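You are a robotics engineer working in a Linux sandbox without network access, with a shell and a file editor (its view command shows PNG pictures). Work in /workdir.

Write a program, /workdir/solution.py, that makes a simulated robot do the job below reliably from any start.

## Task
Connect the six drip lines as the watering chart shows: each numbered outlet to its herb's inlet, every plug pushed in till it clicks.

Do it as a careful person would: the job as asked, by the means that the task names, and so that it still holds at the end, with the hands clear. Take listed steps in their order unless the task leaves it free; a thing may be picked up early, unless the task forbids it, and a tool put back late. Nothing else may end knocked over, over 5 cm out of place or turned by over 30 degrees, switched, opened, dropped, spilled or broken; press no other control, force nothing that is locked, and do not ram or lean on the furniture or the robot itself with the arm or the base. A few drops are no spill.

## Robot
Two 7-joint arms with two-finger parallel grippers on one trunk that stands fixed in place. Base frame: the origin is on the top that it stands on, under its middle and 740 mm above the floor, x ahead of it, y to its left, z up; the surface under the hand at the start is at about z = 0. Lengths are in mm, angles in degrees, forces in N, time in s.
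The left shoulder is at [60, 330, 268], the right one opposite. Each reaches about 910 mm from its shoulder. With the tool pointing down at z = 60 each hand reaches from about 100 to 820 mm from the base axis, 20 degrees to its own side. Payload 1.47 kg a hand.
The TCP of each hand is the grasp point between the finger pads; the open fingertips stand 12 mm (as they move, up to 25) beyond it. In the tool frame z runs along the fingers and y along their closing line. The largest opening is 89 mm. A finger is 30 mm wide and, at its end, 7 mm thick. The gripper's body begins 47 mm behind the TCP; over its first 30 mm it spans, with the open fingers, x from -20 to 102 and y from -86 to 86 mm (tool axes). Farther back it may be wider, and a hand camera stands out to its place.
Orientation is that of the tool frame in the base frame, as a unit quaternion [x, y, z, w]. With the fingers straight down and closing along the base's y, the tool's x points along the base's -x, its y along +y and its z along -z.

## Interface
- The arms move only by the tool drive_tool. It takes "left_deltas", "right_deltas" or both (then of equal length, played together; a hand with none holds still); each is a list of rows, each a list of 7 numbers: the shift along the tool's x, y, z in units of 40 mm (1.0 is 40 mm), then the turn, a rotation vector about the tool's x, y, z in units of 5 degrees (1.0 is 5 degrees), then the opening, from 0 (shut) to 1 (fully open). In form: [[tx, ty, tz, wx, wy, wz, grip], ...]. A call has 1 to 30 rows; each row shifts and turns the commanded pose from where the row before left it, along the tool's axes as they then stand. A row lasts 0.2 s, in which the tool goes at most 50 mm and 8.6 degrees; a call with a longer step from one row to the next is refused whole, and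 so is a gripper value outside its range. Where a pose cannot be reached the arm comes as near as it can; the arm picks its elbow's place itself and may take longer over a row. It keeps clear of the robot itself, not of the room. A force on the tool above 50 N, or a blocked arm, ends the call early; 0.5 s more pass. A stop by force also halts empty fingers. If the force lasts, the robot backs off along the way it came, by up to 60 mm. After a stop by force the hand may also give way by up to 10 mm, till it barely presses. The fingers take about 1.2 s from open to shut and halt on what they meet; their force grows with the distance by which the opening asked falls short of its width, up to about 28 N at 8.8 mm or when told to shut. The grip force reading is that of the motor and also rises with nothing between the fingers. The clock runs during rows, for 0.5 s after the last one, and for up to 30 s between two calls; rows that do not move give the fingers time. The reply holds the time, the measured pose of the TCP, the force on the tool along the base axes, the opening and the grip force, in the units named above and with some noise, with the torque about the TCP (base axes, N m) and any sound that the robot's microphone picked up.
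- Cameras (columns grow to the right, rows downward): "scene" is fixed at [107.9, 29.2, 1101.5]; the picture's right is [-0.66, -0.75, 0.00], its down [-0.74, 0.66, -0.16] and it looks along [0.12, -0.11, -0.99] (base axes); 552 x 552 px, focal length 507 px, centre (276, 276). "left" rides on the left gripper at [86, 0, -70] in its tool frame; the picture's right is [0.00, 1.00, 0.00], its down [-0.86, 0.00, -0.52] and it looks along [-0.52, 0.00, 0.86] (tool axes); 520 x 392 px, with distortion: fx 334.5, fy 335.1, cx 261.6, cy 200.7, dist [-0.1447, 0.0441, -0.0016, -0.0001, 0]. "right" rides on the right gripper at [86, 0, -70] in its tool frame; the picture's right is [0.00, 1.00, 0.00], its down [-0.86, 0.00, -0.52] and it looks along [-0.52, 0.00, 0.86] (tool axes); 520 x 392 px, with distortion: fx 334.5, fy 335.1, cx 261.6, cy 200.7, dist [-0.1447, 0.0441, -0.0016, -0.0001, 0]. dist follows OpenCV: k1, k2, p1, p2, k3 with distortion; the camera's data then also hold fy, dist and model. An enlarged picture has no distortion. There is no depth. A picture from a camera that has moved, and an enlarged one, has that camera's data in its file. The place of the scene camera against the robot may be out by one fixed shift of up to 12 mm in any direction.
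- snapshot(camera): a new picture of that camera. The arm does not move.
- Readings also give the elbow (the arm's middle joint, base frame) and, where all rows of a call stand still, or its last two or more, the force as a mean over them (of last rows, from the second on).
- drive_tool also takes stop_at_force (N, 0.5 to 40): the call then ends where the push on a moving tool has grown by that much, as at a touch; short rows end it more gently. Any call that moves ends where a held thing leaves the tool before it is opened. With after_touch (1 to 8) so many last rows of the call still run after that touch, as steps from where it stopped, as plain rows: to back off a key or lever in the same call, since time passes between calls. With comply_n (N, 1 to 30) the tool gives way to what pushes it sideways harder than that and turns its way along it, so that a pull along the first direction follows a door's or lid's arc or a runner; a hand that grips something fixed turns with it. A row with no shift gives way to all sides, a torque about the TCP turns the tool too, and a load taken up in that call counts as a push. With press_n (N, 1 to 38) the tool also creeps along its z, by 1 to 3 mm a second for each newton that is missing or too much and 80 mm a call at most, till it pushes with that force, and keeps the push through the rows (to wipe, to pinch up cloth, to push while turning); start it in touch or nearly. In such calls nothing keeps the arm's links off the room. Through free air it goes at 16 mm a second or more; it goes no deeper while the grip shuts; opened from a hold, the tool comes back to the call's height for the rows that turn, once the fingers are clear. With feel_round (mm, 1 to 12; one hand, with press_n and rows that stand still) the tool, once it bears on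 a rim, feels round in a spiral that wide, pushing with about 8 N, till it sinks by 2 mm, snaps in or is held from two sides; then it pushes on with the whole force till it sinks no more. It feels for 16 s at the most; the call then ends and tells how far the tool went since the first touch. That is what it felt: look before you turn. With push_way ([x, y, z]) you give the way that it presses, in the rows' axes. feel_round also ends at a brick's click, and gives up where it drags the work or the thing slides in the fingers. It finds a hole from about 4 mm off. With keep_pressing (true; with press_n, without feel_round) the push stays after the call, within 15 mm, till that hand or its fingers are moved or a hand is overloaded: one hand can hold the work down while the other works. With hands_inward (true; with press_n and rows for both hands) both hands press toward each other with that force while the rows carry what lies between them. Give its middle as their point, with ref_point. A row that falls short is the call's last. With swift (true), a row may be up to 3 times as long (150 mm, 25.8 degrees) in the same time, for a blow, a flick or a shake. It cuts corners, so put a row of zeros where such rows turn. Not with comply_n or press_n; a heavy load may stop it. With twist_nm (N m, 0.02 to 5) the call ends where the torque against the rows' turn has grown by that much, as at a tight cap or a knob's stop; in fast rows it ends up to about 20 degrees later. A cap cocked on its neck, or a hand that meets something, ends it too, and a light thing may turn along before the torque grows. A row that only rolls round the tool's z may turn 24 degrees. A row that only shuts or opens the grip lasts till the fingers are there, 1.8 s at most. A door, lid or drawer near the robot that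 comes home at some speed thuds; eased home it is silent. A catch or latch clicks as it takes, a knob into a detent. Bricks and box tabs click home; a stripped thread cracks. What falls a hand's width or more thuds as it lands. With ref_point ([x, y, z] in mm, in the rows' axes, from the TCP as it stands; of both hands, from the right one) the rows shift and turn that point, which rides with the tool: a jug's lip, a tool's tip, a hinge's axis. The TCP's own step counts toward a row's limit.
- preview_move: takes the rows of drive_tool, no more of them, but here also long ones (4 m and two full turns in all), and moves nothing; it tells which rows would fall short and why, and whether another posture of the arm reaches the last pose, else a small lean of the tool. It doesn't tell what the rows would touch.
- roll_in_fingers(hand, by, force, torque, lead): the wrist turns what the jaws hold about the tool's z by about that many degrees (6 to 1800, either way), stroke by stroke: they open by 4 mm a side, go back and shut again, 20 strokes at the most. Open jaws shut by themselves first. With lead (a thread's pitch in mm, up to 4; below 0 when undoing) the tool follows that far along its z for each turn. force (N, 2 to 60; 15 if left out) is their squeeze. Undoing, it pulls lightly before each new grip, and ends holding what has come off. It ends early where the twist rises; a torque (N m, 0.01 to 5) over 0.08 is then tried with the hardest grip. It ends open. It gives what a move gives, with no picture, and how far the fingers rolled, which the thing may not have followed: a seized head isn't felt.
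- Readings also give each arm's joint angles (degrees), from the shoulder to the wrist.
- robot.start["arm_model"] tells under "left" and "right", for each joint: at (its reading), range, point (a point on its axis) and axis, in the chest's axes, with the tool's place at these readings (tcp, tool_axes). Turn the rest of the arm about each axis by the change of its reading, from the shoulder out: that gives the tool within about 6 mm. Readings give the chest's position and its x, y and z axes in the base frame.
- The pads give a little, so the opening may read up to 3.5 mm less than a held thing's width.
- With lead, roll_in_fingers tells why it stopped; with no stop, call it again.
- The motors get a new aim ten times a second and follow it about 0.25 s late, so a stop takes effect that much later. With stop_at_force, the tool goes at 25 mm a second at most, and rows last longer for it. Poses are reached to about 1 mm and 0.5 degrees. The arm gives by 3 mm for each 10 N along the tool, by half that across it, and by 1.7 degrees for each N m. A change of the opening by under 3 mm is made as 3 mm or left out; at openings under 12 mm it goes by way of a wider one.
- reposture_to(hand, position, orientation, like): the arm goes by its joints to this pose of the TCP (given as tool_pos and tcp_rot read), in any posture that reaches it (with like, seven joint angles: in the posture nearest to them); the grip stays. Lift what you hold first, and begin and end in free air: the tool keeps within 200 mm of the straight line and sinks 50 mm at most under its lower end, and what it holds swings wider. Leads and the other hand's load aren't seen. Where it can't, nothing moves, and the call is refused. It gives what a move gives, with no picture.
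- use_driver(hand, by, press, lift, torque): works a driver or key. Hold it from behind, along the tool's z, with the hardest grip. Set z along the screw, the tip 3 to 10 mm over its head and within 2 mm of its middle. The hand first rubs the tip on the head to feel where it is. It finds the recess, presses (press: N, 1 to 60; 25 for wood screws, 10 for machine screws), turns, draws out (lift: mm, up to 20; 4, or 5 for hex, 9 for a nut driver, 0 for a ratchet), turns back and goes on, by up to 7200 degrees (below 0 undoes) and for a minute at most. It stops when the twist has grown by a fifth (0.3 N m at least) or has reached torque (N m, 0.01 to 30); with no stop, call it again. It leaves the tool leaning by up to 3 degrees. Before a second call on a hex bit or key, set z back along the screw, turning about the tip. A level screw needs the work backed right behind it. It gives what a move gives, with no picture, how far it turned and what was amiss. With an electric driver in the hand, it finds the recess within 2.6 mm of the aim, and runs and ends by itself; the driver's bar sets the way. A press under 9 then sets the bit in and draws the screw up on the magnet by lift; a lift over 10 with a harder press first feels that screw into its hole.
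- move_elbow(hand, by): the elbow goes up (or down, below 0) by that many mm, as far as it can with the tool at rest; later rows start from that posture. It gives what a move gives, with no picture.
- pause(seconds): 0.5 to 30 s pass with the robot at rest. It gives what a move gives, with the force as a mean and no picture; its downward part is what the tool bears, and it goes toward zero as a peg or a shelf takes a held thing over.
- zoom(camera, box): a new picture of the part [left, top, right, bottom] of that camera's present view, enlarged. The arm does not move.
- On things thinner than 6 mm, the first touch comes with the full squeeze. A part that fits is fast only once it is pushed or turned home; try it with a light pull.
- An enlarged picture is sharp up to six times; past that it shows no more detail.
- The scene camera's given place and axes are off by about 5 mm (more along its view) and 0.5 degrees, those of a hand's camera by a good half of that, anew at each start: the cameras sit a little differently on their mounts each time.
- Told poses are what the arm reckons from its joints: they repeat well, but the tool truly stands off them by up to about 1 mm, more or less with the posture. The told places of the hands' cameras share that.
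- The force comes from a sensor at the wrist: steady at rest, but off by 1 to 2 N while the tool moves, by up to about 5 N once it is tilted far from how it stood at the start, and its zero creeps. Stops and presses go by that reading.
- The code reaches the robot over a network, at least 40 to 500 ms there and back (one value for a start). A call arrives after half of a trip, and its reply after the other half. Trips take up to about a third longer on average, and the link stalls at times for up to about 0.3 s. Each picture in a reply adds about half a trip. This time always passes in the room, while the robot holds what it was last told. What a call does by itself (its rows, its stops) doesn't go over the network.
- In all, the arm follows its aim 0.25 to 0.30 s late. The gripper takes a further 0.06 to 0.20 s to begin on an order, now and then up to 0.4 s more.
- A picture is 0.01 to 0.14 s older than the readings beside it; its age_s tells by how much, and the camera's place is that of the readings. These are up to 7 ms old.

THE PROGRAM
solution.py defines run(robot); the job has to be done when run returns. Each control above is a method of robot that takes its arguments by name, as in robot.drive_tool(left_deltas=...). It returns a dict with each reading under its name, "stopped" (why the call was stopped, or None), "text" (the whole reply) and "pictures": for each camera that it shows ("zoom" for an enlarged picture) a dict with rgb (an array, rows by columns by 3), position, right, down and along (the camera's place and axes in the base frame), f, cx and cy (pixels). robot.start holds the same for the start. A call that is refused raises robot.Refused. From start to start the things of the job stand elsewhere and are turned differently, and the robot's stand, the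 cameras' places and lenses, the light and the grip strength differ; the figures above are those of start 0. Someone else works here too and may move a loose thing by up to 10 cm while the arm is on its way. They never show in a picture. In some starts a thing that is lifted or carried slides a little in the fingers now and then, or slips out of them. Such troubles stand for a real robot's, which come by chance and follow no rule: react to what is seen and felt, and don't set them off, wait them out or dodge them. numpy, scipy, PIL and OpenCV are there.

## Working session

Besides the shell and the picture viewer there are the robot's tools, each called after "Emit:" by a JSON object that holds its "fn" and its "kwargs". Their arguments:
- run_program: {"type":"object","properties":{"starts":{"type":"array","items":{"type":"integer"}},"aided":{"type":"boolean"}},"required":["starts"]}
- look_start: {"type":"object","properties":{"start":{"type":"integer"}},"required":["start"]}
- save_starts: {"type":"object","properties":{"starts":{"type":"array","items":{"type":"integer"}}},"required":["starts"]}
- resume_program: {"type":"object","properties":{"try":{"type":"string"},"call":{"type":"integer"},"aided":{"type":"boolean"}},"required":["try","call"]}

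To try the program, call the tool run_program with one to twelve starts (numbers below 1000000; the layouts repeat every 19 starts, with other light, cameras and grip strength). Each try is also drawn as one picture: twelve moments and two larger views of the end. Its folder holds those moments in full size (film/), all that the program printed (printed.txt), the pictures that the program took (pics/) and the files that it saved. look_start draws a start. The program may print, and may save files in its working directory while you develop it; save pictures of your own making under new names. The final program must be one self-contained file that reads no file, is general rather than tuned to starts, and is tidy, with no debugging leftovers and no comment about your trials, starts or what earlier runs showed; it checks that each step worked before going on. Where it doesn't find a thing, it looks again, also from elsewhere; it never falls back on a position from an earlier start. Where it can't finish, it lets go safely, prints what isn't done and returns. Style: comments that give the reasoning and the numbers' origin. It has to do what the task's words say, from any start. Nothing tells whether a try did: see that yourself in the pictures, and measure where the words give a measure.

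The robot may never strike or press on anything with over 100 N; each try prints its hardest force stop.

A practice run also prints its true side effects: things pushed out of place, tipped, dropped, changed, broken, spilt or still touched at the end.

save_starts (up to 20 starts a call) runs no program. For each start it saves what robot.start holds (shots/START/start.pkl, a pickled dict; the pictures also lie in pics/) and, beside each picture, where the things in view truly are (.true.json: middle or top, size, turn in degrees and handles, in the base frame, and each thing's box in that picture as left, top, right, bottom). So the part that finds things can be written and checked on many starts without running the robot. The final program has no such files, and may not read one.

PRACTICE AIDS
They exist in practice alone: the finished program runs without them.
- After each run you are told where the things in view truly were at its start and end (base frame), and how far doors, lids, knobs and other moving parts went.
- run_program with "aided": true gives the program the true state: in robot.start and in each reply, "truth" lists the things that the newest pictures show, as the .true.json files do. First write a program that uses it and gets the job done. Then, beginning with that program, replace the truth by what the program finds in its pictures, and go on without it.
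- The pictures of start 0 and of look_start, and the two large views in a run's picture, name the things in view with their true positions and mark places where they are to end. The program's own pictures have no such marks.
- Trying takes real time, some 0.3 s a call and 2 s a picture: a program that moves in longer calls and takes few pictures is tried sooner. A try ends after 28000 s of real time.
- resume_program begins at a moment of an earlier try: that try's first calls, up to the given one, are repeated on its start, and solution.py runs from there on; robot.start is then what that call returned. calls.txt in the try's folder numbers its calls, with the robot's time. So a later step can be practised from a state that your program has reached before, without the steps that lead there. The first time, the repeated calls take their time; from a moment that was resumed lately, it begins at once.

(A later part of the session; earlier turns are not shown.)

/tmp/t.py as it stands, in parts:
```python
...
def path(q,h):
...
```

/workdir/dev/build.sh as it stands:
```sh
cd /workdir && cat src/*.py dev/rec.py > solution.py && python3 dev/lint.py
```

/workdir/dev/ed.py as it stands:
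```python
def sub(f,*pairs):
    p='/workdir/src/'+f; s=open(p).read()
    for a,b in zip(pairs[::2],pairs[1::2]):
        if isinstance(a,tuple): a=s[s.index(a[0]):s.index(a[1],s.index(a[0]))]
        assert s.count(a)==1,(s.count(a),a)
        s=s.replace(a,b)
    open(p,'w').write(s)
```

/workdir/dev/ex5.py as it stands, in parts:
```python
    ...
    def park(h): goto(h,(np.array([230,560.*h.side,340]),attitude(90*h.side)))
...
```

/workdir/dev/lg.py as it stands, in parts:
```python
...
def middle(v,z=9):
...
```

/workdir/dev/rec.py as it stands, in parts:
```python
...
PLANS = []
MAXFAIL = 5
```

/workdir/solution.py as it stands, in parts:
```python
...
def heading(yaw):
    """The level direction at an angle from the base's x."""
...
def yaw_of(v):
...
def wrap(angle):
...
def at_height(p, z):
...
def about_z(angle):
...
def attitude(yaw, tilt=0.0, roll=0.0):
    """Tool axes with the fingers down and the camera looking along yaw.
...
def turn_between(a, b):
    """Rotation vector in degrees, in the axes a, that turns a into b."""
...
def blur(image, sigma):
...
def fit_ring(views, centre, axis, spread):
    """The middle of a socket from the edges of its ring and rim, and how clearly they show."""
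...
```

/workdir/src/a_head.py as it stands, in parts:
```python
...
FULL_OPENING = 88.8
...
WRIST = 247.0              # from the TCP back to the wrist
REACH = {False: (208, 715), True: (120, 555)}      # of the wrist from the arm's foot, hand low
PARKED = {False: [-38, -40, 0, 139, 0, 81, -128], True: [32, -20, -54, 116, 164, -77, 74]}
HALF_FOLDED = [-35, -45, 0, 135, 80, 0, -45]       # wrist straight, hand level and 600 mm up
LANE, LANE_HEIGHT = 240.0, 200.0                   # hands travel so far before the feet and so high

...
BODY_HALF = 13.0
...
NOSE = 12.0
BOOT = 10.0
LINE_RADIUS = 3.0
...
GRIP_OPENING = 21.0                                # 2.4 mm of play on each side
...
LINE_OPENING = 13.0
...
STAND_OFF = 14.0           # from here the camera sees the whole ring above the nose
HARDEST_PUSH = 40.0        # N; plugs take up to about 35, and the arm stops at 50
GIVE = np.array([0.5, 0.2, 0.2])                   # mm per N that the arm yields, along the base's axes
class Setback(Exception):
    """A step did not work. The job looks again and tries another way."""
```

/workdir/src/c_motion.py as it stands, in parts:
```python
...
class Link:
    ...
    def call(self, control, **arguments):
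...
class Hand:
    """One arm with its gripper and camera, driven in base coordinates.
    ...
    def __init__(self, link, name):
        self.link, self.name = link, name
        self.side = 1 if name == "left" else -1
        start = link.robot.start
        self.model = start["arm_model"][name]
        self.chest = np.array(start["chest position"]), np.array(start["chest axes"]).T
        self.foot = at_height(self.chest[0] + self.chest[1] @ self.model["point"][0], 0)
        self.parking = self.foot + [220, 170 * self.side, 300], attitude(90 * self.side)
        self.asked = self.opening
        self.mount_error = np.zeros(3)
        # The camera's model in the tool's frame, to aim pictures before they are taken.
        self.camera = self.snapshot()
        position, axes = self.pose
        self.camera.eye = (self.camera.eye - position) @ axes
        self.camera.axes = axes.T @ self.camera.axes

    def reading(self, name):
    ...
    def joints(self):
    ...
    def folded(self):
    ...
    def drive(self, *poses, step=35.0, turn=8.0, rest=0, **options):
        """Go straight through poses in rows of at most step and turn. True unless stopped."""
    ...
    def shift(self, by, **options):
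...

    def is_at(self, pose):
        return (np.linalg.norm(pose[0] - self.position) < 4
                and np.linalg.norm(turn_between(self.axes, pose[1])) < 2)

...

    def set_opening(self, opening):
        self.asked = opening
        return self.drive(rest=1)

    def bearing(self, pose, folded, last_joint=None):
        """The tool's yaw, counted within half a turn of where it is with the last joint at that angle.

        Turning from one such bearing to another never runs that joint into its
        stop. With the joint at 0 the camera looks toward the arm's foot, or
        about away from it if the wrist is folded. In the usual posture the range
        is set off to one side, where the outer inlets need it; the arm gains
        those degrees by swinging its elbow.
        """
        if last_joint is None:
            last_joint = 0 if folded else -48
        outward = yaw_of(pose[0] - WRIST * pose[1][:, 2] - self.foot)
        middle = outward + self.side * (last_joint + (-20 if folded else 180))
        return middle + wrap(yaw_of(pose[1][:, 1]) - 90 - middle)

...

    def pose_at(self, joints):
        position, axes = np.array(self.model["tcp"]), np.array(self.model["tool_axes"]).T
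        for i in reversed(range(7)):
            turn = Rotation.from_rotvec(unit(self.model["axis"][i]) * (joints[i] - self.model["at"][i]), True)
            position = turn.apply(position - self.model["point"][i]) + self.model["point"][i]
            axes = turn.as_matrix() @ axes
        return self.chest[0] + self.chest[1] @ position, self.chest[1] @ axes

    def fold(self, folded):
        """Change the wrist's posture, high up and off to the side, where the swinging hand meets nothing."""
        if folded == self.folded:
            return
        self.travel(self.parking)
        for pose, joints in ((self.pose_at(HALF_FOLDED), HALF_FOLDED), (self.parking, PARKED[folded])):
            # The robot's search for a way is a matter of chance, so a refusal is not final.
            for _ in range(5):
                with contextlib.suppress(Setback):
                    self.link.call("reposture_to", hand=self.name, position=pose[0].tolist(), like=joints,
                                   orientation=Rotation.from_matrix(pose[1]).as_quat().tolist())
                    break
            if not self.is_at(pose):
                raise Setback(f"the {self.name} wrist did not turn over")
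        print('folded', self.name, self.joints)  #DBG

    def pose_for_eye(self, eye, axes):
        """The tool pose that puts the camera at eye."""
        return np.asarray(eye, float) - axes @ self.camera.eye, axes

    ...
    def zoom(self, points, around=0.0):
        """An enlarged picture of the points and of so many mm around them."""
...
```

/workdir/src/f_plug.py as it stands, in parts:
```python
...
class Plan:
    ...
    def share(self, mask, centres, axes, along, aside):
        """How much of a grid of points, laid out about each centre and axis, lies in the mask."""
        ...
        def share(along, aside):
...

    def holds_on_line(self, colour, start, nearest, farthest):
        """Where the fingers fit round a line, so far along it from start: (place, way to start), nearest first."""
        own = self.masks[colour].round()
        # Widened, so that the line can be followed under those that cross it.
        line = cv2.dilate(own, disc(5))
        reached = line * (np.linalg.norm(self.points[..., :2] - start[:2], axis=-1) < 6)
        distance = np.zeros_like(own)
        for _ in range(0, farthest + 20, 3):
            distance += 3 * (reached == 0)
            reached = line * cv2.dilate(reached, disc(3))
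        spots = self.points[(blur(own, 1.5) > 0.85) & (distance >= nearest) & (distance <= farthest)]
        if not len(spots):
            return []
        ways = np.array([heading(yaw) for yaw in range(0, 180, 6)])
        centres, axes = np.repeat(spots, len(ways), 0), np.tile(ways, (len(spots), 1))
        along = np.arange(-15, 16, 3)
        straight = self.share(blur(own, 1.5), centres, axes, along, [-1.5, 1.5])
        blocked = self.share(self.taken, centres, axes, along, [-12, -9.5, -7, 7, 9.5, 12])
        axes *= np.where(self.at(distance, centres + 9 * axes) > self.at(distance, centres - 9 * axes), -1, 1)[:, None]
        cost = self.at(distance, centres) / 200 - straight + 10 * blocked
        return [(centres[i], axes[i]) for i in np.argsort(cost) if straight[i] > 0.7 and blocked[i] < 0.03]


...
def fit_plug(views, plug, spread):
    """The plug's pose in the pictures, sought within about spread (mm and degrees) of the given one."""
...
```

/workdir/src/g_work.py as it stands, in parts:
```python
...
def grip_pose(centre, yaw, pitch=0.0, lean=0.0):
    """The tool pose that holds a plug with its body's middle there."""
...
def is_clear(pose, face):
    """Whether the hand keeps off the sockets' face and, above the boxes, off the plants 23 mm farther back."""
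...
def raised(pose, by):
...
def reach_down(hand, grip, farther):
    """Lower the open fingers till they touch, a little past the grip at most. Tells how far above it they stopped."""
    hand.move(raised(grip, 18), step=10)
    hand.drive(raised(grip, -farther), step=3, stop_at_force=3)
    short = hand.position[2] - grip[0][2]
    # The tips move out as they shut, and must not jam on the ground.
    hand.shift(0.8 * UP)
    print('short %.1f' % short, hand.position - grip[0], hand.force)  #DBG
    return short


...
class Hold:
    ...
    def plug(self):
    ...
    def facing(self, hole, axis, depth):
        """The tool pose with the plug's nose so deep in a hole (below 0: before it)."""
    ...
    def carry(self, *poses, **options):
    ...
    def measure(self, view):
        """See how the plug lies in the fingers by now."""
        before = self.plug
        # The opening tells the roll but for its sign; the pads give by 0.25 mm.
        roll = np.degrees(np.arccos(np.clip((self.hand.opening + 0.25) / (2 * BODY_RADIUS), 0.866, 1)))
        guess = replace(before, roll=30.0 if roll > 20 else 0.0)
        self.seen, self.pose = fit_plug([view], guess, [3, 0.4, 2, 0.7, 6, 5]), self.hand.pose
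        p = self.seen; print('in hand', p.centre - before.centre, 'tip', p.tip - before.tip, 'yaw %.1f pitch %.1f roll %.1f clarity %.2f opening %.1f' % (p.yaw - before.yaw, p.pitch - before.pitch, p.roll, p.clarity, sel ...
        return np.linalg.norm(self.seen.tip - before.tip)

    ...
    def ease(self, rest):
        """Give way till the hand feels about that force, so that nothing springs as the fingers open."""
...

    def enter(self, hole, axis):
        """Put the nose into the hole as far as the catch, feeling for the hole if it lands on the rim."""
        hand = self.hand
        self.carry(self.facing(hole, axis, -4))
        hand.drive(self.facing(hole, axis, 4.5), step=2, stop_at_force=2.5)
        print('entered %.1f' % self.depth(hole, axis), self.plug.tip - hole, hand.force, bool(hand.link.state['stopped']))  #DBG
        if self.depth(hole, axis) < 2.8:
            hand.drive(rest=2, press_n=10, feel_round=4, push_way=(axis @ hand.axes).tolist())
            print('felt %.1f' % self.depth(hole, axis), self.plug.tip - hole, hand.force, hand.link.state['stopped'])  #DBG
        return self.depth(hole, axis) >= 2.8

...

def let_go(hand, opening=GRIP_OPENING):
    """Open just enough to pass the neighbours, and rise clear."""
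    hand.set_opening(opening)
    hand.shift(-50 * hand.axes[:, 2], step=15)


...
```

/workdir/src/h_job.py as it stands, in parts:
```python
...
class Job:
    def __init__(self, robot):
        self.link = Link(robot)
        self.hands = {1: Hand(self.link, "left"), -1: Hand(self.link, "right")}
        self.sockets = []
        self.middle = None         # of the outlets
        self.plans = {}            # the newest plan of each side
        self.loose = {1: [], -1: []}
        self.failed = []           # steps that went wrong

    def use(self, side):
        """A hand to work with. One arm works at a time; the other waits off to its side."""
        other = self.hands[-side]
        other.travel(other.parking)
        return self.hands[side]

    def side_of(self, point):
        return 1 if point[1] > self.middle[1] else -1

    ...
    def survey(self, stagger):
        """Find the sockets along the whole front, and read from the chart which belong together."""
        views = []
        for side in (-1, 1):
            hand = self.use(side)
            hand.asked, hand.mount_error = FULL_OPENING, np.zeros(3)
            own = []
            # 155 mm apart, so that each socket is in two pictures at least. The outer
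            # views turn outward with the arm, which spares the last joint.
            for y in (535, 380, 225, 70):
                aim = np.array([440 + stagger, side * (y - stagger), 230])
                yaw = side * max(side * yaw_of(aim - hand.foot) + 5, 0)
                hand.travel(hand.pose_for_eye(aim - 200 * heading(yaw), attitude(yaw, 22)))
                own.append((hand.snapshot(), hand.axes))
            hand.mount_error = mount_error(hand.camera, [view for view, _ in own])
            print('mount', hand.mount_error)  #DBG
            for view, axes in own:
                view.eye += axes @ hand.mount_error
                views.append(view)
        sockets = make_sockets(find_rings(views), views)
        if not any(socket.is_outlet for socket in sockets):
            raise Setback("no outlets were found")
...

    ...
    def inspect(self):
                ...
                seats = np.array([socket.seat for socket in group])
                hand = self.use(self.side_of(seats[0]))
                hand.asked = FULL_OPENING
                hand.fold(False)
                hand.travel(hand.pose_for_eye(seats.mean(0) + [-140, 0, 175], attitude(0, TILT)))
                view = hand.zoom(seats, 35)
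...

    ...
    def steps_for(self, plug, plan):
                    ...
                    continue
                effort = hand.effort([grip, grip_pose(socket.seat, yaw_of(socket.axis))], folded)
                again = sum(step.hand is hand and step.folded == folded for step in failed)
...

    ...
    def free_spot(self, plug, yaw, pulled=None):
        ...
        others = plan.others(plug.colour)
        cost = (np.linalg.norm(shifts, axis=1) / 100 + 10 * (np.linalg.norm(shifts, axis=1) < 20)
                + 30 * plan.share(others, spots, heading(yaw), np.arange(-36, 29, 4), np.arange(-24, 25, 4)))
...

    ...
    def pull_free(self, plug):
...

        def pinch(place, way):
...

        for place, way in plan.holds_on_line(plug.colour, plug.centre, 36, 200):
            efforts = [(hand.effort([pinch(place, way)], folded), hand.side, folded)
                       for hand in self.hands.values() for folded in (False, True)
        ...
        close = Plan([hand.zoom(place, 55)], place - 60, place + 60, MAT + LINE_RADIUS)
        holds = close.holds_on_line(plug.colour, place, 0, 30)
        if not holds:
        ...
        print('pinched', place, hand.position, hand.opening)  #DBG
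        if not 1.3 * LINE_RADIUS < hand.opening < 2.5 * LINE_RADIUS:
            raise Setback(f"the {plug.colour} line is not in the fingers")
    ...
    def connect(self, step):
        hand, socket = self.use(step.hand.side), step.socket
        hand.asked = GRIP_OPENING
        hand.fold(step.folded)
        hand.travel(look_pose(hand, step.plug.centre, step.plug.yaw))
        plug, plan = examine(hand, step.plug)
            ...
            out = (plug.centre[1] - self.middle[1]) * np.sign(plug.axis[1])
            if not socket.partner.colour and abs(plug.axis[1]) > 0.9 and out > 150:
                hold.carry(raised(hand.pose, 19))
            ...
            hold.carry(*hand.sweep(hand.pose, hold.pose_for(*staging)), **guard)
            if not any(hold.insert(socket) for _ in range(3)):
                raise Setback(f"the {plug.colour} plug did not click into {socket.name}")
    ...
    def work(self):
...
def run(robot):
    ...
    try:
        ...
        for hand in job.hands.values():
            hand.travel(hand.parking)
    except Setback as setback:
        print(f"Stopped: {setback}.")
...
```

```bash
cd /workdir && cp -r src src_016 && cat > /tmp/e.py <<'EOF'
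exec(open('/workdir/dev/ed.py').read())
sub('a_head.py',
('PARKED = {','LANE, LANE_HEIGHT'),
'''PARKED = {False: np.array([17, -54, -20, 138, -16, 94, -86]), True: np.array([46, -30, -40, 120, 161, -83, 102])}
HALF_FOLDED = np.array([25, -50, -25, 135, 75, 0, 0])      # wrist straight, hand about level
''',
'''HARDEST_PUSH =''','''CATCH = 8.7                # how deep the nose is when it bears on the catch with 10 N
HARDEST_PUSH =''')
sub('c_motion.py',
'''        self.parking = self.foot + [220, 170 * self.side, 300], attitude(90 * self.side)
''','''        self.parking = self.pose_at(PARKED[False])
''',
('    def is_at(','    def set_opening'),
'''    def is_at(self, pose, slack=1):
        return (np.linalg.norm(pose[0] - self.position) < 4 * slack
                and np.linalg.norm(turn_between(self.axes, pose[1])) < 2 * slack)

    def move(self, *poses, slack=1, **options):
        """Like drive, but the last pose has to be reached; the arm gets a second go at it."""
        if self.drive(*poses, **options) and not self.is_at(poses[-1]):
            self.drive(poses[-1], **options)
        if not self.is_at(poses[-1], slack):
            raise Setback(self.link.state["stopped"] or f"the {self.name} arm fell short")

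''',
('    def bearing(','    def pose_at'),
'''    def arm_line(self, pose):
        """From the arm's foot to under its wrist."""
        return at_height(pose[0] - WRIST * pose[1][:, 2] - self.foot, 0)

    def twist(self, pose, folded, near=None):
        """The last joint's angle at a pose with the elbow up, counted within half a turn of near.

        With that joint at 0 the camera looks toward the arm's foot, or about away
        from it if the wrist is folded. In the usual posture the range is set off
        to one side, where the outer inlets need it; close to its foot the arm
        gains those degrees by swinging its elbow.
        """
        if near is None:
            near = 0 if folded else -48
        yaw = yaw_of(pose[1][:, 1]) - 90 - yaw_of(self.arm_line(pose))
        return near + wrap(self.side * yaw + (20 if folded else -180) - near)

    def turning(self, start, goal, folded, twist=None):
        """The change of yaw from start to goal, taken the way round that keeps the last joint off its stop."""
        return (wrap(yaw_of(self.arm_line(goal)) - yaw_of(self.arm_line(start)))
                + self.side * (self.twist(goal, folded) - self.twist(start, folded, twist)))

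    def sweep(self, start, goal, twist=None):
        """Poses that lead from start to goal, less than half a turn apart."""
        angle = self.turning(start, goal, self.folded, twist)
        parts = int(abs(angle) // 150) + 1
        return [(start[0] + (goal[0] - start[0]) * t, about_z(angle * t) @ start[1])
                for t in np.arange(1, parts) / parts] + [goal]

    def effort(self, start, goal, folded):
        """A cost for carrying something from start to goal in one posture; infinite if it is out of reach."""
        spans = [np.linalg.norm(self.arm_line(pose)) for pose in (start, goal)]
        near, far = REACH[folded]
        for pose, span in zip((start, goal), spans):
            if not near < span < (far if abs(self.twist(pose, folded)) < 170 else 400):
                return np.inf
        return (abs(self.turning(start, goal, folded)) / 90 + spans[0] / 60 + spans[1] / 200
                + folded * (1 + 9 * (spans[0] > 330)))

    def travel(self, goal):
        """Bring the empty hand about to a pose, by way of the free lane between the arms' feet and the rig."""
        if self.is_at(goal):
            return
        here, axes = self.pose
        height = max(LANE_HEIGHT, min(here[2], goal[0][2]))
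        enter, leave = (np.array([self.foot[0] + LANE, here[1] + t * (goal[0][1] - here[1]), height])
                        for t in (0.15, 0.85))
        self.move((at_height(here, max(here[2], 100)), axes), (enter, axes),
                  *self.sweep((enter, axes), (leave, goal[1]), self.joints[6]), goal, step=45.0, slack=6)

''',
('    def fold(','    def pose_for_eye'),
'''    def hop(self, joints):
        """Go to a posture by joints, in stages so short that the hand cannot stray on its way."""
        stages = int(np.abs(joints - self.joints).max() // 50) + 1
        for stage in np.linspace(self.joints, joints, stages + 1)[1:]:
            position, axes = self.pose_at(stage)
            # The robot's search for a way is a matter of chance, so a refusal is not final.
            for _ in range(5):
                with contextlib.suppress(Setback):
                    self.link.call("reposture_to", hand=self.name, position=position.tolist(), like=stage.tolist(),
                                   orientation=Rotation.from_matrix(axes).as_quat().tolist())
                    break
            print('   hop', self.name, stage.round(), self.joints.round(), self.position.round(), _)  #DBG
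            if not self.is_at((position, axes), 2):
                raise Setback(f"the {self.name} arm did not change its posture")

    def settle(self, folded):
        """Take a known posture if the wrist has to be turned over or the elbow has wandered off.

        This is done high above the mat, where the swinging hand meets nothing.
        """
        if folded == self.folded and abs(self.joints[2]) < 90 and self.reading("elbow")[2] > 420:
            return
        print('settle', self.name, folded, self.joints, self.reading('elbow'))  #DBG
        self.travel(self.parking)
        if abs(self.joints[2]) > 90:
            # The shoulder has turned over. With the upper arm upright its first and third
            # joint are in line, and can be unwound against each other with the hand at rest.
            upright = PARKED[self.folded] * [1, 0, 1, 0, 1, 1, 1] + [0, 0, 0, 85, 0, 0, 0]
            wound = np.array([1, 0, -1, 0, 0, 0, 0])
            self.hop(upright + wound * ((self.joints - upright) @ wound) / 2)
            self.hop(upright)
        self.hop(PARKED[self.folded])
        if folded != self.folded:
            self.hop(HALF_FOLDED)
            self.hop(PARKED[folded])

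''')
sub('f_plug.py',
('    def holds_on_line(','        # Widened'),
'''    def holds_on_line(self, plug, start, farthest):
        """Where the fingers fit round a plug's line, not far along it from start: (place, way to start), best first."""
        own = self.masks[plug.colour].round()
''',
'''        spots = self.points[(blur(own, 1.5) > 0.85) & (distance >= nearest) & (distance <= farthest)]
''','''        # The fingers, 30 mm wide, have to come down behind the boot.
        behind = np.linalg.norm(self.points - plug.centre, axis=-1) > BODY_HALF + BOOT + 20
        spots = self.points[(blur(own, 1.5) > 0.85) & behind & (distance <= farthest)]
''',
('        along = np.arange(-15, 16, 3)','        axes *= np.where'),
'''        straight = self.share(blur(own, 1.5), centres, axes, np.arange(-15, 16, 3), [-1.5, 1.5])
        blocked = self.share(self.taken, centres, axes, np.arange(-18, 19, 3), np.outer([1, -1], [7, 11, 14.5]))
''',
'blocked[i] < 0.03','blocked[i] < 0.01')
sub('g_work.py',
('    hand.drive(raised(grip, -farther)','    # The tips move out'),
'''    # The moving arm's own sway can pass for a touch, so an early stop gets a second go.
    for _ in range(2):
        hand.drive(raised(grip, -farther), step=2.5, stop_at_force=4)
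        short = hand.position[2] - grip[0][2]
        print('   down %.1f' % short, hand.force, bool(hand.link.state['stopped']))  #DBG
        if short < 2:
            break
''',
'''        self.seen, self.pose = fit_plug([view], guess, [3, 0.4, 2, 0.7, 6, 5]), self.hand.pose
''','''        # One picture leaves the distance open, so the height is taken to be what it was.
        self.seen, self.pose = fit_plug([view], guess, [3, 0.4, 0.35, 0.7, 5, 5]), self.hand.pose
''',
('    def enter(','def let_go('),
'''    def correct(self, farther):
        """A touch has shown the plug to be so much farther forward: move it along the camera's line of sight."""
        sight = self.seen.tip - self.pose[0] - self.pose[1] @ self.hand.camera.eye
        self.seen = replace(self.seen, centre=self.seen.centre + sight * farther / (sight @ self.seen.axis))
        print('corrected %.1f' % farther)  #DBG

    def push_home(self, hole, axis, rest):
        """Push harder step by step till the plug clicks, or till it bears on something too early."""
        hand = self.hand
        axes = self.facing(hole, axis, 0)[1]
        for _ in range(18):
            load, depth = hand.force - rest, self.depth(hole, axis)
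            push = -load @ axis
            print('   push %.1f' % self.depth(hole, axis), load, turn_between(axes, hand.axes), self.plug.tip - hole)  #DBG
            # The plug may slide back through the fingers, which brings the hand up to the boxes.
            if "snap" in hand.link.sounds or push > HARDEST_PUSH or not is_clear(hand.pose, hole + axis):
                break
            if push > 10 and depth < CATCH - 2.5:
                self.correct((CATCH if depth > 2.5 else 0) - depth)
                break
            # Under load the arm bends sideways too; steer so that the push stays straight.
            if not hand.drive((hand.position + 2.5 * axis + (load + push * axis) * GIVE, axes), step=2):
                break
        return "snap" in hand.link.sounds

    def insert(self, socket, by_feel):
        """Aim by a picture of both plug and socket, and push the plug in. True if it clicked."""
        hand, axis = self.hand, socket.axis
        for _ in range(3):
            # From above, so that a line before the socket is laid down and not pushed into it.
            position, axes = self.facing(socket.centre, axis, -STAND_OFF)
            self.carry((at_height(position, hand.position[2]), axes), (position, axes))
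            view = hand.zoom([self.plug.centre - BODY_HALF * axis, socket.centre], 13)
            if self.measure(view) < 2.5:
                break
        if self.seen.clarity < 1.2 or not is_clear(self.facing(socket.centre, axis, NOSE), socket.centre):
            raise Setback(f"the {self.seen.colour} plug sits badly in the fingers")
        hole, clarity = fit_ring([view], socket.centre, axis, 0.8)
        print('ring', hole - socket.centre, 'clarity %.2f' % clarity, hand.joints)  #DBG
        if np.linalg.norm(hole - socket.centre) > 4:
            hole = socket.centre
        rest = hand.force
        hand.link.sounds = ""
        self.carry(self.facing(hole, axis, -6))
        hand.drive(self.facing(hole, axis, 5), step=2, stop_at_force=10)
        print('entered %.1f' % self.depth(hole, axis), self.plug.tip - hole, hand.force, bool(hand.link.state['stopped']))  #DBG
        if by_feel:
            hand.drive(rest=2, press_n=10, feel_round=4, push_way=(axis @ hand.axes).tolist())
            print('felt %.1f' % self.depth(hole, axis), self.plug.tip - hole, hand.force, hand.link.state['stopped'])  #DBG
        clicked = self.push_home(hole, axis, rest)
        # A light push is left, since a pull of 5 N may undo the plug.
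        self.ease(rest - 3 * axis)
        print('clicked', clicked, 'depth %.1f' % self.depth(hole, axis), self.plug.tip - hole, hand.force - rest)  #DBG
        if not clicked:
            hand.shift(-(STAND_OFF + self.depth(hole, axis)) * axis, step=4)
        return clicked


''')
sub('h_job.py',
'''        self.middle = None         # of the outlets''','''        self.middle = np.zeros(3)  # of the outlets''',
('    def use(','    def side_of'),
'''    def park(self, hand):
        """Have a hand wait off to its side, and farther out if the rig stands toward that side."""
        position, axes = hand.parking
        hand.travel((position + max(hand.side * self.middle[1], 0) * heading(90 * hand.side), axes))

    def use(self, side, opening, folded=None):
        """A hand that is ready to work. One arm works at a time."""
        self.park(self.hands[-side])
        hand = self.hands[side]
        hand.asked = opening
        hand.settle(hand.folded if folded is None else folded)
        return hand

''',
'''            hand = self.use(side)
            hand.asked, hand.mount_error = FULL_OPENING, np.zeros(3)
''','''            hand = self.use(side, FULL_OPENING, False)
            hand.mount_error = np.zeros(3)
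''',
'''        hand = self.use(side)
        hand.asked = FULL_OPENING
        # The camera''','''        hand = self.use(side, FULL_OPENING)
        # The camera''',
'''                hand = self.use(self.side_of(seats[0]))
                hand.asked = FULL_OPENING
                hand.fold(False)
''','''                hand = self.use(self.side_of(seats[0]), FULL_OPENING, False)
''',
'hand.effort([grip, grip_pose(socket.seat, yaw_of(socket.axis))], folded)','hand.effort(grip, grip_pose(socket.seat, yaw_of(socket.axis)), folded)',
'''10 * (np.linalg.norm(shifts, axis=1) < 20)''','''10 * (np.linalg.norm(shifts, axis=1) < 45)''',
'plan.holds_on_line(plug.colour, plug.centre, 36, 200)','plan.holds_on_line(plug, plug.centre, 200)',
'hand.effort([pinch(place, way)], folded)','hand.effort(pinch(place, way), pinch(place, way), folded)',
'''        hand = self.use(side)
        hand.asked = LINE_OPENING
        hand.fold(folded)
''','''        hand = self.use(side, LINE_OPENING, folded)
''',
'close.holds_on_line(plug.colour, place, 0, 30)','close.holds_on_line(plug, place, 30)',
'if not 1.3 * LINE_RADIUS < hand.opening < 2.5 * LINE_RADIUS:','if not LINE_RADIUS < hand.opening < 3.2 * LINE_RADIUS:',
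'''        hand, socket = self.use(step.hand.side), step.socket
        hand.asked = GRIP_OPENING
        hand.fold(step.folded)
''','''        hand, socket = self.use(step.hand.side, GRIP_OPENING, step.folded), step.socket
''',
'''            if not socket.partner.colour and abs''','''            if PUSH and not socket.partner.colour and abs''',
'''            hand.travel(hand.parking)
    except''','''            job.park(hand)
    except''')
EOF
python3 /tmp/e.py && sed -i 's/^MAXFAIL = 5/MAXFAIL = 8\nPUSH = False/' dev/rec.py && sh dev/build.sh && cd dev && python3 -c "
import pickle,numpy as np,sys
sys.path.insert(0,'..')
import solution as S
for st in (0,1,5):
  d=pickle.load(open(f'../shots/{st}/start.pkl','rb'))
  for n in ('left','right'):
    h=S.Hand.__new__(S.Hand); h.model=d['arm_model'][n]; h.chest=np.array(d['chest position']),np.array(d['chest axes']).T
    for q in (S.PARKED[False],S.PARKED[True],S.HALF_FOLDED):
        p,R=h.pose_at(q); print(st,n,p.round(),R[:,2].round(2),R[:,0].round(2))
    print(d[n+'_joint angles'],d[n+'_elbow'])
"
```

```text
undefined {'PUSH'} set()
unused set()
long [] lines 1352
0 left [279. 402. 332.] [ 0. -0. -1.] [ 0. -1.  0.]
0 left [283. 401. 332.] [ 0.02 -0.   -1.  ] [ 0. -1.  0.]
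0 left [488. 454. 582.] [ 0.99 -0.13  0.04] [ 0.13  0.99 -0.07]
[13.8, 13.7, 25.6, 88.7, -6.2, 78.8, -140.0] [167.1, 280.0, 541.0]
0 right [ 279. -402.  332.] [ 0.  0. -1.] [0. 1. 0.]
0 right [ 283. -401.  332.] [ 0.02  0.   -1.  ] [0. 1. 0.]
0 right [ 488. -454.  582.] [0.99 0.13 0.04] [ 0.13 -0.99 -0.07]
[-79.8, -13.3, -1.7, 129.6, -0.4, 63.7, 98.8] [55.9, -314.0, 565.1]
1 left [280. 402. 333.] [ 0. -0. -1.] [ 0. -1.  0.]
1 left [283. 402. 332.] [ 0.02 -0.   -1.  ] [ 0. -1.  0.]
1 left [488. 455. 583.] [ 0.99 -0.13  0.04] [ 0.13  0.99 -0.07]
[39.1, -13.3, -14.0, 126.2, -3.5, 66.8, -153.2] [54.0, 351.1, 565.1]
1 right [ 280. -402.  333.] [ 0.  0. -1.] [0. 1. 0.]
1 right [ 283. -401.  332.] [ 0.02  0.   -1.  ] [-0.  1.  0.]
1 right [ 488. -454.  583.] [0.99 0.13 0.04] [ 0.13 -0.99 -0.07]
[80.8, -29.6, -49.5, 125.7, -22.8, 75.7, -138.8] [81.1, -449.9, 540.0]
5 left [280. 402. 332.] [ 0. -0. -1.] [ 0. -1.  0.]
5 left [283. 401. 332.] [ 0.02 -0.   -1.  ] [ 0. -1.  0.]
5 left [488. 454. 582.] [ 0.99 -0.13  0.04] [ 0.13  0.99 -0.07]
[32.6, -7.3, 8.7, 107.0, 0.9, 80.2, -139.0] [68.1, 316.0, 565.1]
5 right [ 280. -402.  332.] [ 0.  0. -1.] [0. 1. 0.]
5 right [ 284. -401.  332.] [ 0.02  0.   -1.  ] [0. 1. 0.]
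5 right [ 488. -455.  582.] [0.99 0.13 0.04] [ 0.13 -0.99 -0.07]
[-79.0, -15.4, -2.8, 117.5, -0.7, 77.8, 98.4] [52.2, -303.7, 564.1]
```

```bash
cd /workdir && cat > /tmp/e.py <<'EOF'
exec(open('/workdir/dev/ed.py').read())
sub('h_job.py','hold.insert(socket) for _ in range(3)','hold.insert(socket, by_feel) for by_feel in (False, False, True)')
EOF
python3 /tmp/e.py && sh dev/build.sh
```

```text
undefined {'PUSH'} set()
unused set()
long [] lines 1352
```

Emit:
{"fn": "run_program", "kwargs": {"starts": [0,1,2,4,6,8], "aided": true}}

```text
start 0: the program ran to its end; ended at 669 s after 451 calls; force stops 0; side effects: none; picture: runs/017_start0/film.png
truly, at the start (base frame, mm): red drip line middle [236.0, -199.0, 5.0]; red plug middle [254.0, 107.0, 9.0], turned -3.0 degrees; red plug middle [223.0, -506.0, 9.0], turned -117.0 degrees; blue drip line middle [207.0, -108.0, 5.0]; blue plug middle [212.0, 199.0, 9.0], turned -57.0 degrees; blue plug middle [213.0, -414.0, 9.0], turned -117.0 degrees; yellow drip line middle [277.0, -196.0, 7.0]; yellow plug middle [271.0, 110.0, 9.0], turned 2.0 degrees; yellow plug middle [278.0, -503.0, 9.0], turned -177.0 degrees; green drip line middle [282.0, -135.0, 8.0]; green plug middle [288.0, 172.0, 9.0], turned -1.0 degrees; green plug middle [236.0, -437.0, 9.0], turned 169.0 degrees; orange drip line middle [335.0, -197.0, 5.0]; orange plug middle [328.0, 110.0, 9.0], turned -69.0 degrees; orange plug middle [342.0, -504.0, 9.0], turned -93.0 degrees; white drip line middle [348.0, -113.0, 5.0]
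truly, at the end (base frame, mm): red drip line middle [275.0, 25.0, 21.0]; red plug middle [428.0, 130.0, 42.0], turned 89.0 degrees; red plug middle [427.0, -70.0, 42.0], turned 88.0 degrees; blue drip line middle [302.0, -299.0, 23.0]; blue plug middle [428.0, -250.0, 42.0], turned 93.0 degrees; blue plug middle [427.0, -450.0, 42.0], turned 89.0 degrees; yellow drip line middle [300.0, 29.0, 20.0]; yellow plug middle [427.0, 230.0, 42.0], turned -91.0 degrees; yellow plug middle [428.0, -142.0, 42.0], turned -90.0 degrees; green drip line middle [337.0, -164.0, 27.0]; green plug middle [426.0, -106.0, 42.0], turned -89.0 degrees; green plug middle [427.0, -350.0, 42.0], turned 88.0 degrees; orange drip line middle [337.0, -153.0, 25.0]; orange plug middle [428.0, 30.0, 42.0], turned -92.0 degrees; orange plug middle [428.0, -214.0, 42.0], turned 101.0 degrees; white drip line middle [375.0, -187.0, 18.0]

start 1: the program ran to its end; ended at 1001 s after 606 calls; force stops 0; side effects: none; picture: runs/017_start1/film.png
truly, at the start (base frame, mm): red drip line middle [224.0, -111.0, 5.0]; red plug middle [213.0, 195.0, 9.0], turned -105.0 degrees; red plug middle [236.0, -418.0, 9.0], turned -56.0 degrees; blue drip line middle [224.0, -26.0, 6.0]; blue plug middle [237.0, 281.0, 9.0], turned -126.0 degrees; blue plug middle [217.0, -332.0, 9.0], turned -143.0 degrees; yellow drip line middle [267.0, -101.0, 5.0]; yellow plug middle [265.0, 206.0, 9.0], turned -41.0 degrees; yellow plug middle [270.0, -408.0, 9.0], turned -125.0 degrees; green drip line middle [303.0, -13.0, 5.0]; green plug middle [307.0, 293.0, 9.0], turned -55.0 degrees; green plug middle [255.0, -313.0, 9.0], turned -112.0 degrees; orange drip line middle [324.0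, -109.0, 5.0]; orange plug middle [328.0, 198.0, 9.0], turned -42.0 degrees; orange plug middle [317.0, -416.0, 9.0], turned -97.0 degrees; white drip line middle [370.0, -26.0, 5.0]
truly, at the end (base frame, mm): red drip line middle [288.0, 88.0, 22.0]; red plug middle [427.0, 230.0, 42.0], turned 90.0 degrees; red plug middle [427.0, 30.0, 43.0], turned -84.0 degrees; blue drip line middle [296.0, -205.0, 18.0]; blue plug middle [427.0, -150.0, 43.0], turned 93.0 degrees; blue plug middle [427.0, -350.0, 42.0], turned 92.0 degrees; yellow drip line middle [331.0, 94.0, 21.0]; yellow plug middle [428.0, 329.0, 42.0], turned 92.0 degrees; yellow plug middle [428.0, -42.0, 43.0], turned 86.0 degrees; green drip line middle [344.0, -214.0, 29.0]; green plug middle [428.0, -77.0, 42.0], turned -90.0 degrees; green plug middle [428.0, -449.0, 42.0], turned -91.0 degrees; orange drip line middle [335.0, -64.0, 20.0]; orange plug middle [428.0, 130.0, 42.0], turned -91.0 degrees; orange plug middle [427.0, -115.0, 42.0], turned -92.0 degrees; white drip line middle [312.0, -90.0, 20.0]

start 2: the program ran to its end; ended at 915 s after 545 calls; force stops 0; side effects: none; picture: runs/017_start2/film.png
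truly, at the start (base frame, mm): red drip line middle [205.0, -13.0, 5.0]; red plug middle [207.0, 294.0, 9.0], turned -98.0 degrees; red plug middle [203.0, -320.0, 9.0], turned -46.0 degrees; blue drip line middle [221.0, 69.0, 5.0]; blue plug middle [221.0, 376.0, 9.0], turned -133.0 degrees; blue plug middle [221.0, -238.0, 9.0], turned -97.0 degrees; yellow drip line middle [264.0, 0.0, 5.0]; yellow plug middle [265.0, 307.0, 9.0], turned -41.0 degrees; yellow plug middle [264.0, -307.0, 9.0], turned -113.0 degrees; green drip line middle [299.0, 55.0, 5.0]; green plug middle [297.0, 362.0, 9.0], turned -73.0 degrees; green plug middle [301.0, -252.0, 9.0], turned 89.0 degrees; orange drip line middle [346.0, -7.0, 6.0]; orange plug middle [334.0, 299.0, 9.0], turned -22.0 degrees; orange plug middle [369.0, -313.0, 9.0], turned -143.0 degrees; white drip line middle [344.0, 91.0, 6.0]
truly, at the end (base frame, mm): red drip line middle [198.0, 196.0, 11.0]; red plug middle [228.0, 378.0, 9.0], turned -45.0 degrees; red plug middle [428.0, 130.0, 42.0], turned -90.0 degrees; blue drip line middle [302.0, -106.0, 20.0]; blue plug middle [428.0, -50.0, 42.0], turned -96.0 degrees; blue plug middle [428.0, -250.0, 42.0], turned 91.0 degrees; yellow drip line middle [301.0, 227.0, 19.0]; yellow plug middle [427.0, 58.0, 42.0], turned 92.0 degrees; green drip line middle [332.0, -111.0, 25.0]; green plug middle [428.0, 22.0, 42.0], turned -120.0 degrees; green plug middle [428.0, -350.0, 42.0], turned -91.0 degrees; orange drip line middle [326.0, 51.0, 17.0]; orange plug middle [427.0, 230.0, 42.0], turned -92.0 degrees; orange plug middle [428.0, -14.0, 42.0], turned -93.0 degrees; white drip line middle [360.0, -26.0, 17.0]; white plug middle [428.0, 94.0, 42.0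], turned 85.0 degrees

start 4: the program ran to its end; ended at 693 s after 486 calls; force stops 1, the hardest at 50 N; side effects: none; picture: runs/017_start4/film.png
truly, at the start (base frame, mm): red drip line middle [216.0, -59.0, 5.0]; red plug middle [205.0, 247.0, 9.0], turned -96.0 degrees; red plug middle [227.0, -366.0, 9.0], turned -44.0 degrees; blue drip line middle [231.0, 23.0, 5.0]; blue plug middle [223.0, 330.0, 9.0], turned -132.0 degrees; blue plug middle [239.0, -284.0, 9.0], turned -96.0 degrees; yellow drip line middle [268.0, -1.0, 5.0]; yellow plug middle [265.0, 306.0, 9.0], turned -40.0 degrees; yellow plug middle [271.0, -309.0, 9.0], turned -113.0 degrees; green drip line middle [304.0, 25.0, 5.0]; green plug middle [304.0, 332.0, 9.0], turned -70.0 degrees; green plug middle [304.0, -282.0, 9.0], turned -65.0 degrees; orange drip line middle [328.0, -39.0, 5.0]; orange plug middle [325.0, 268.0, 9.0], turned -40.0 degrees; orange plug middle [331.0, -346.0, 9.0], turned -113.0 degrees; white drip line middle [367.0, -1.0, 5.0]
truly, at the end (base frame, mm): red drip line middle [317.0, 159.0, 21.0]; red plug middle [428.0, 379.0, 42.0], turned -89.0 degrees; red plug middle [428.0, 8.0, 42.0], turned 89.0 degrees; blue drip line middle [297.0, 148.0, 19.0]; blue plug middle [428.0, 280.0, 42.0], turned -87.0 degrees; blue plug middle [428.0, 80.0, 42.0], turned -89.0 degrees; yellow drip line middle [309.0, -151.0, 21.0]; yellow plug middle [428.0, -100.0, 42.0], turned 91.0 degrees; yellow plug middle [428.0, -300.0, 42.0], turned -91.0 degrees; green drip line middle [302.0, -197.0, 19.0]; green plug middle [428.0, -28.0, 42.0], turned 86.0 degrees; green plug middle [428.0, -400.0, 42.0], turned 93.0 degrees; orange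 drip line middle [331.0, -16.0, 26.0]; orange plug middle [427.0, 180.0, 42.0], turned -89.0 degrees; orange plug middle [427.0, -65.0, 42.0], turned 100.0 degrees; white drip line middle [366.0, -114.0, 10.0]

start 6: the program ran to its end; ended at 878 s after 549 calls; force stops 0; side effects: none; picture: runs/017_start6/film.png
truly, at the start (base frame, mm): red drip line middle [205.0, 5.0, 5.0]; red plug middle [205.0, 312.0, 9.0], turned -113.0 degrees; red plug middle [205.0, -302.0, 9.0], turned -46.0 degrees; blue drip line middle [228.0, 92.0, 5.0]; blue plug middle [236.0, 399.0, 9.0], turned -141.0 degrees; blue plug middle [220.0, -215.0, 9.0], turned -97.0 degrees; yellow drip line middle [266.0, -12.0, 5.0]; yellow plug middle [279.0, 295.0, 9.0], turned -43.0 degrees; yellow plug middle [254.0, -319.0, 9.0], turned -112.0 degrees; green drip line middle [301.0, 66.0, 5.0]; green plug middle [306.0, 373.0, 9.0], turned -77.0 degrees; green plug middle [296.0, -241.0, 9.0], turned -79.0 degrees; orange drip line middle [330.0, -5.0, 5.0]; orange plug middle [321.0, 302.0, 9.0], turned -39.0 degrees; orange plug middle [340.0, -312.0, 9.0], turned -108.0 degrees; white drip line middle [359.0, 62.0, 5.0]
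truly, at the end (base frame, mm): red drip line middle [314.0, -103.0, 18.0]; red plug middle [427.0, -50.0, 42.0], turned -88.0 degrees; red plug middle [428.0, -250.0, 42.0], turned 92.0 degrees; blue drip line middle [329.0, -114.0, 24.0]; blue plug middle [427.0, 22.0, 43.0], turned -103.0 degrees; blue plug middle [428.0, -349.0, 42.0], turned 88.0 degrees; yellow drip line middle [342.0, 188.0, 24.0]; yellow plug middle [427.0, 429.0, 42.0], turned -87.0 degrees; yellow plug middle [427.0, 58.0, 42.0], turned 94.0 degrees; green drip line middle [320.0, 21.0, 17.0]; green plug middle [428.0, 94.0, 42.0], turned -94.0 degrees; green plug middle [427.0, -150.0, 42.0], turned 92.0 degrees; orange drip line middle [313.0, 66.0, 17.0]; orange plug middle [427.0, 229.0, 42.0], turned 92.0 degrees; orange plug middle [427.0, -13.0, 42.0], turned 91.0 degrees; white drip line middle [352.0, 148.0, 22.0]

start 8: the program ran to its end; ended at 1046 s after 660 calls; force stops 1, the hardest at 61 N; side effects: none; picture: runs/017_start8/film.png
truly, at the start (base frame, mm): red drip line middle [213.0, -107.0, 5.0]; red plug middle [206.0, 200.0, 9.0], turned -104.0 degrees; red plug middle [219.0, -414.0, 9.0], turned -44.0 degrees; blue drip line middle [243.0, -25.0, 5.0]; blue plug middle [240.0, 282.0, 9.0], turned -136.0 degrees; blue plug middle [246.0, -333.0, 9.0], turned -100.0 degrees; yellow drip line middle [276.0, -93.0, 5.0]; yellow plug middle [278.0, 215.0, 9.0], turned -44.0 degrees; yellow plug middle [273.0, -400.0, 9.0], turned -112.0 degrees; green drip line middle [318.0, -14.0, 5.0]; green plug middle [319.0, 293.0, 9.0], turned -77.0 degrees; green plug middle [317.0, -321.0, 9.0], turned -78.0 degrees; orange drip line middle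 [332.0, -85.0, 5.0]; orange plug middle [334.0, 222.0, 9.0], turned -41.0 degrees; orange plug middle [330.0, -392.0, 9.0], turned -110.0 degrees; white drip line middle [370.0, -25.0, 5.0]
truly, at the end (base frame, mm): red drip line middle [321.0, 50.0, 24.0]; red plug middle [428.0, 230.0, 42.0], turned 90.0 degrees; red plug middle [428.0, 29.0, 42.0], turned -87.0 degrees; blue drip line middle [327.0, -216.0, 26.0]; blue plug middle [428.0, -78.0, 42.0], turned -89.0 degrees; blue plug middle [428.0, -450.0, 42.0], turned 89.0 degrees; yellow drip line middle [299.0, -47.0, 18.0]; yellow plug middle [428.0, 130.0, 42.0], turned 88.0 degrees; yellow plug middle [428.0, -114.0, 41.0], turned 97.0 degrees; green drip line middle [332.0, -73.0, 19.0]; green plug middle [258.0, -140.0, 41.0], turned -58.0 degrees; green plug middle [428.0, -42.0, 42.0], turned 80.0 degrees; orange drip line middle [348.0, -137.0, 26.0]; orange plug middle [428.0, -6.0, 42.0], turned -92.0 degrees; orange plug middle [428.0, -250.0, 42.0], turned -89.0 degrees; white drip line middle [334.0, -166.0, 25.0]
```

```bash
cd /workdir; for s in 0 1 2 4 6 8; do echo == $s; grep -E "Trying|Stopped|done|All six|Error|fall short|pop|corrected" runs/017_start$s/printed.txt | cut -c1-220; grep -c shift runs/017_start$s/printed.txt; done
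```

```text
== 0
[44] Trying again: the white plug is not in the fingers.
[246] Trying again: the right arm fell short.
[438] Trying again: the right arm fell short.
[440] Trying again: the right arm fell short.
[442] Trying again: the right arm fell short.
[444] Trying again: the right arm fell short.
[446] Trying again: the right arm fell short.
[448] Trying again: the right arm fell short.
[450] Trying again: the right arm fell short.
[451] Not done: no plug is in inlet 6 from the left.
1
== 1
[53] corrected 3.4
[86] Trying again: the white plug sits badly in the fingers.
[385] Trying again: the blue plug sits badly in the fingers.
[546] right hand would fall short: row 3 (row 3: joint 4, 7 at its end (1 is at the shoulder); short by 355.0 mm and 88.0 degrees; another posture of the arm reaches the last pose) [ 56.4 -29.3  22.5 163.4  18.3  42.8 13
[547] right hand would fall short: row 3 (row 3: joint 4, 7 at its end (1 is at the shoulder); short by 333.0 mm and 83.0 degrees; another posture of the arm reaches the last pose) [ 56.4 -29.3  22.5 163.4  18.3  42.8 13
[548] right hand would fall short: row 3 (row 3: joint 4, 7 at its end (1 is at the shoulder); short by 299.0 mm and 74.0 degrees; another posture of the arm reaches the last pose) [ 56.4 -29.3  22.5 163.4  18.3  42.8 13
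[548] Trying again: the right arm cannot bring the green plug to its socket.
[606] All six lines are connected as the chart shows.
5
== 2
[218] right hand would fall short: row 1 (row 1: the arm would meet the robot's body; short by 24.0 mm and 2.0 degrees; another posture of the arm reaches the last pose) [ 40.2 -29.6 -28.5 162.5 157.6 -47.2 119. ]
[381] left hand would fall short: row 1, 2, 3 (row 1: the arm would meet the robot's body; short by 55.0 mm and 5.0 degrees; another posture of the arm reaches the last pose) [ 54.9 -30.9 -52.3 155.6 144.2 -48.   63.6]
[382] left hand would fall short: row 1, 2 (row 1: the arm would meet the robot's body; short by 54.0 mm and 5.0 degrees; another posture of the arm reaches the last pose) [ 54.9 -30.9 -52.3 155.6 144.2 -48.   63.6]
[383] left hand would fall short: row 1, 2 (row 1: the arm would meet the robot's body; short by 50.0 mm and 5.0 degrees; another posture of the arm reaches the last pose) [ 54.9 -30.9 -52.3 155.6 144.2 -48.   63.6]
[383] Trying again: the left arm cannot bring the red plug to its socket.
[389] left hand would fall short: row 1, 2 (row 1: the arm would meet the robot's body; short by 57.0 mm and 5.0 degrees; another posture of the arm reaches the last pose) [ 73.2 -52.8 -61.2 159.6 126.2 -63.9  87. ]
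[390] left hand would fall short: row 1, 2 (row 1: the arm would meet the robot's body; short by 54.0 mm and 5.0 degrees; another posture of the arm reaches the last pose) [ 73.2 -52.8 -61.2 159.6 126.2 -63.9  87. ]
[391] left hand would fall short: row 1, 2 (row 1: the arm would meet the robot's body; short by 51.0 mm and 5.0 degrees; another posture of the arm reaches the last pose) [ 73.2 -52.8 -61.2 159.6 126.2 -63.9  87. ]
[391] Trying again: the left arm cannot bring the red plug to its socket.
[450] Trying again: the left arm fell short.
[458] Trying again: the left arm fell short.
[512] Trying again: the left arm fell short.
[520] Trying again: the left arm fell short.
[528] Trying again: the left arm fell short.
[536] Trying again: the left arm fell short.
[544] Trying again: the left arm fell short.
[545] Not done: no plug is in inlet 2 from the left.
3
== 4
[370] Trying again: the fingers fit nowhere round the white line.
[372] Trying again: the fingers fit nowhere round the white line.
[404] Trying again: the fingers fit nowhere round the white line.
[406] Trying again: the fingers fit nowhere round the white line.
[408] Trying again: the fingers fit nowhere round the white line.
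[479] Trying again: the fingers fit nowhere round the white line.
[481] Trying again: the fingers fit nowhere round the white line.
[483] Trying again: the fingers fit nowhere round the white line.
[485] Trying again: the fingers fit nowhere round the white line.
[486] Not done: no plug is in inlet 4 from the left.
2
== 6
[44] Trying again: the white plug is not in the fingers.
[142] Trying again: the fingers fit nowhere round the white line.
[267] Trying again: the red plug is not in the fingers.
[276] Trying again: the right arm fell short.
[351] Trying again: the red plug sits badly in the fingers.
[549] All six lines are connected as the chart shows.
3
== 8
[50] Trying again: the white plug sits badly in the fingers.
[75] Trying again: the orange plug sits badly in the fingers.
[115] Trying again: the fingers fit nowhere round the white line.
[291] corrected 3.5
[351] corrected 5.1
[360] corrected 2.7
[388] Trying again: the yellow plug is not in the fingers.
[402] Trying again: the fingers fit nowhere round the orange line.
[492] Trying again: stopped in row 6 (right hand): the force on the tool passed its limit at 61 N (the readings are from after the stop); the commanded pose is now the measured one.
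[637] Trying again: the green plug is not where it was seen.
[655] Trying again: the left arm fell short.
[659] Trying again: the fingers fit nowhere round the green line.
[660] Not done: no plug is in inlet 1 from the left.
4
```

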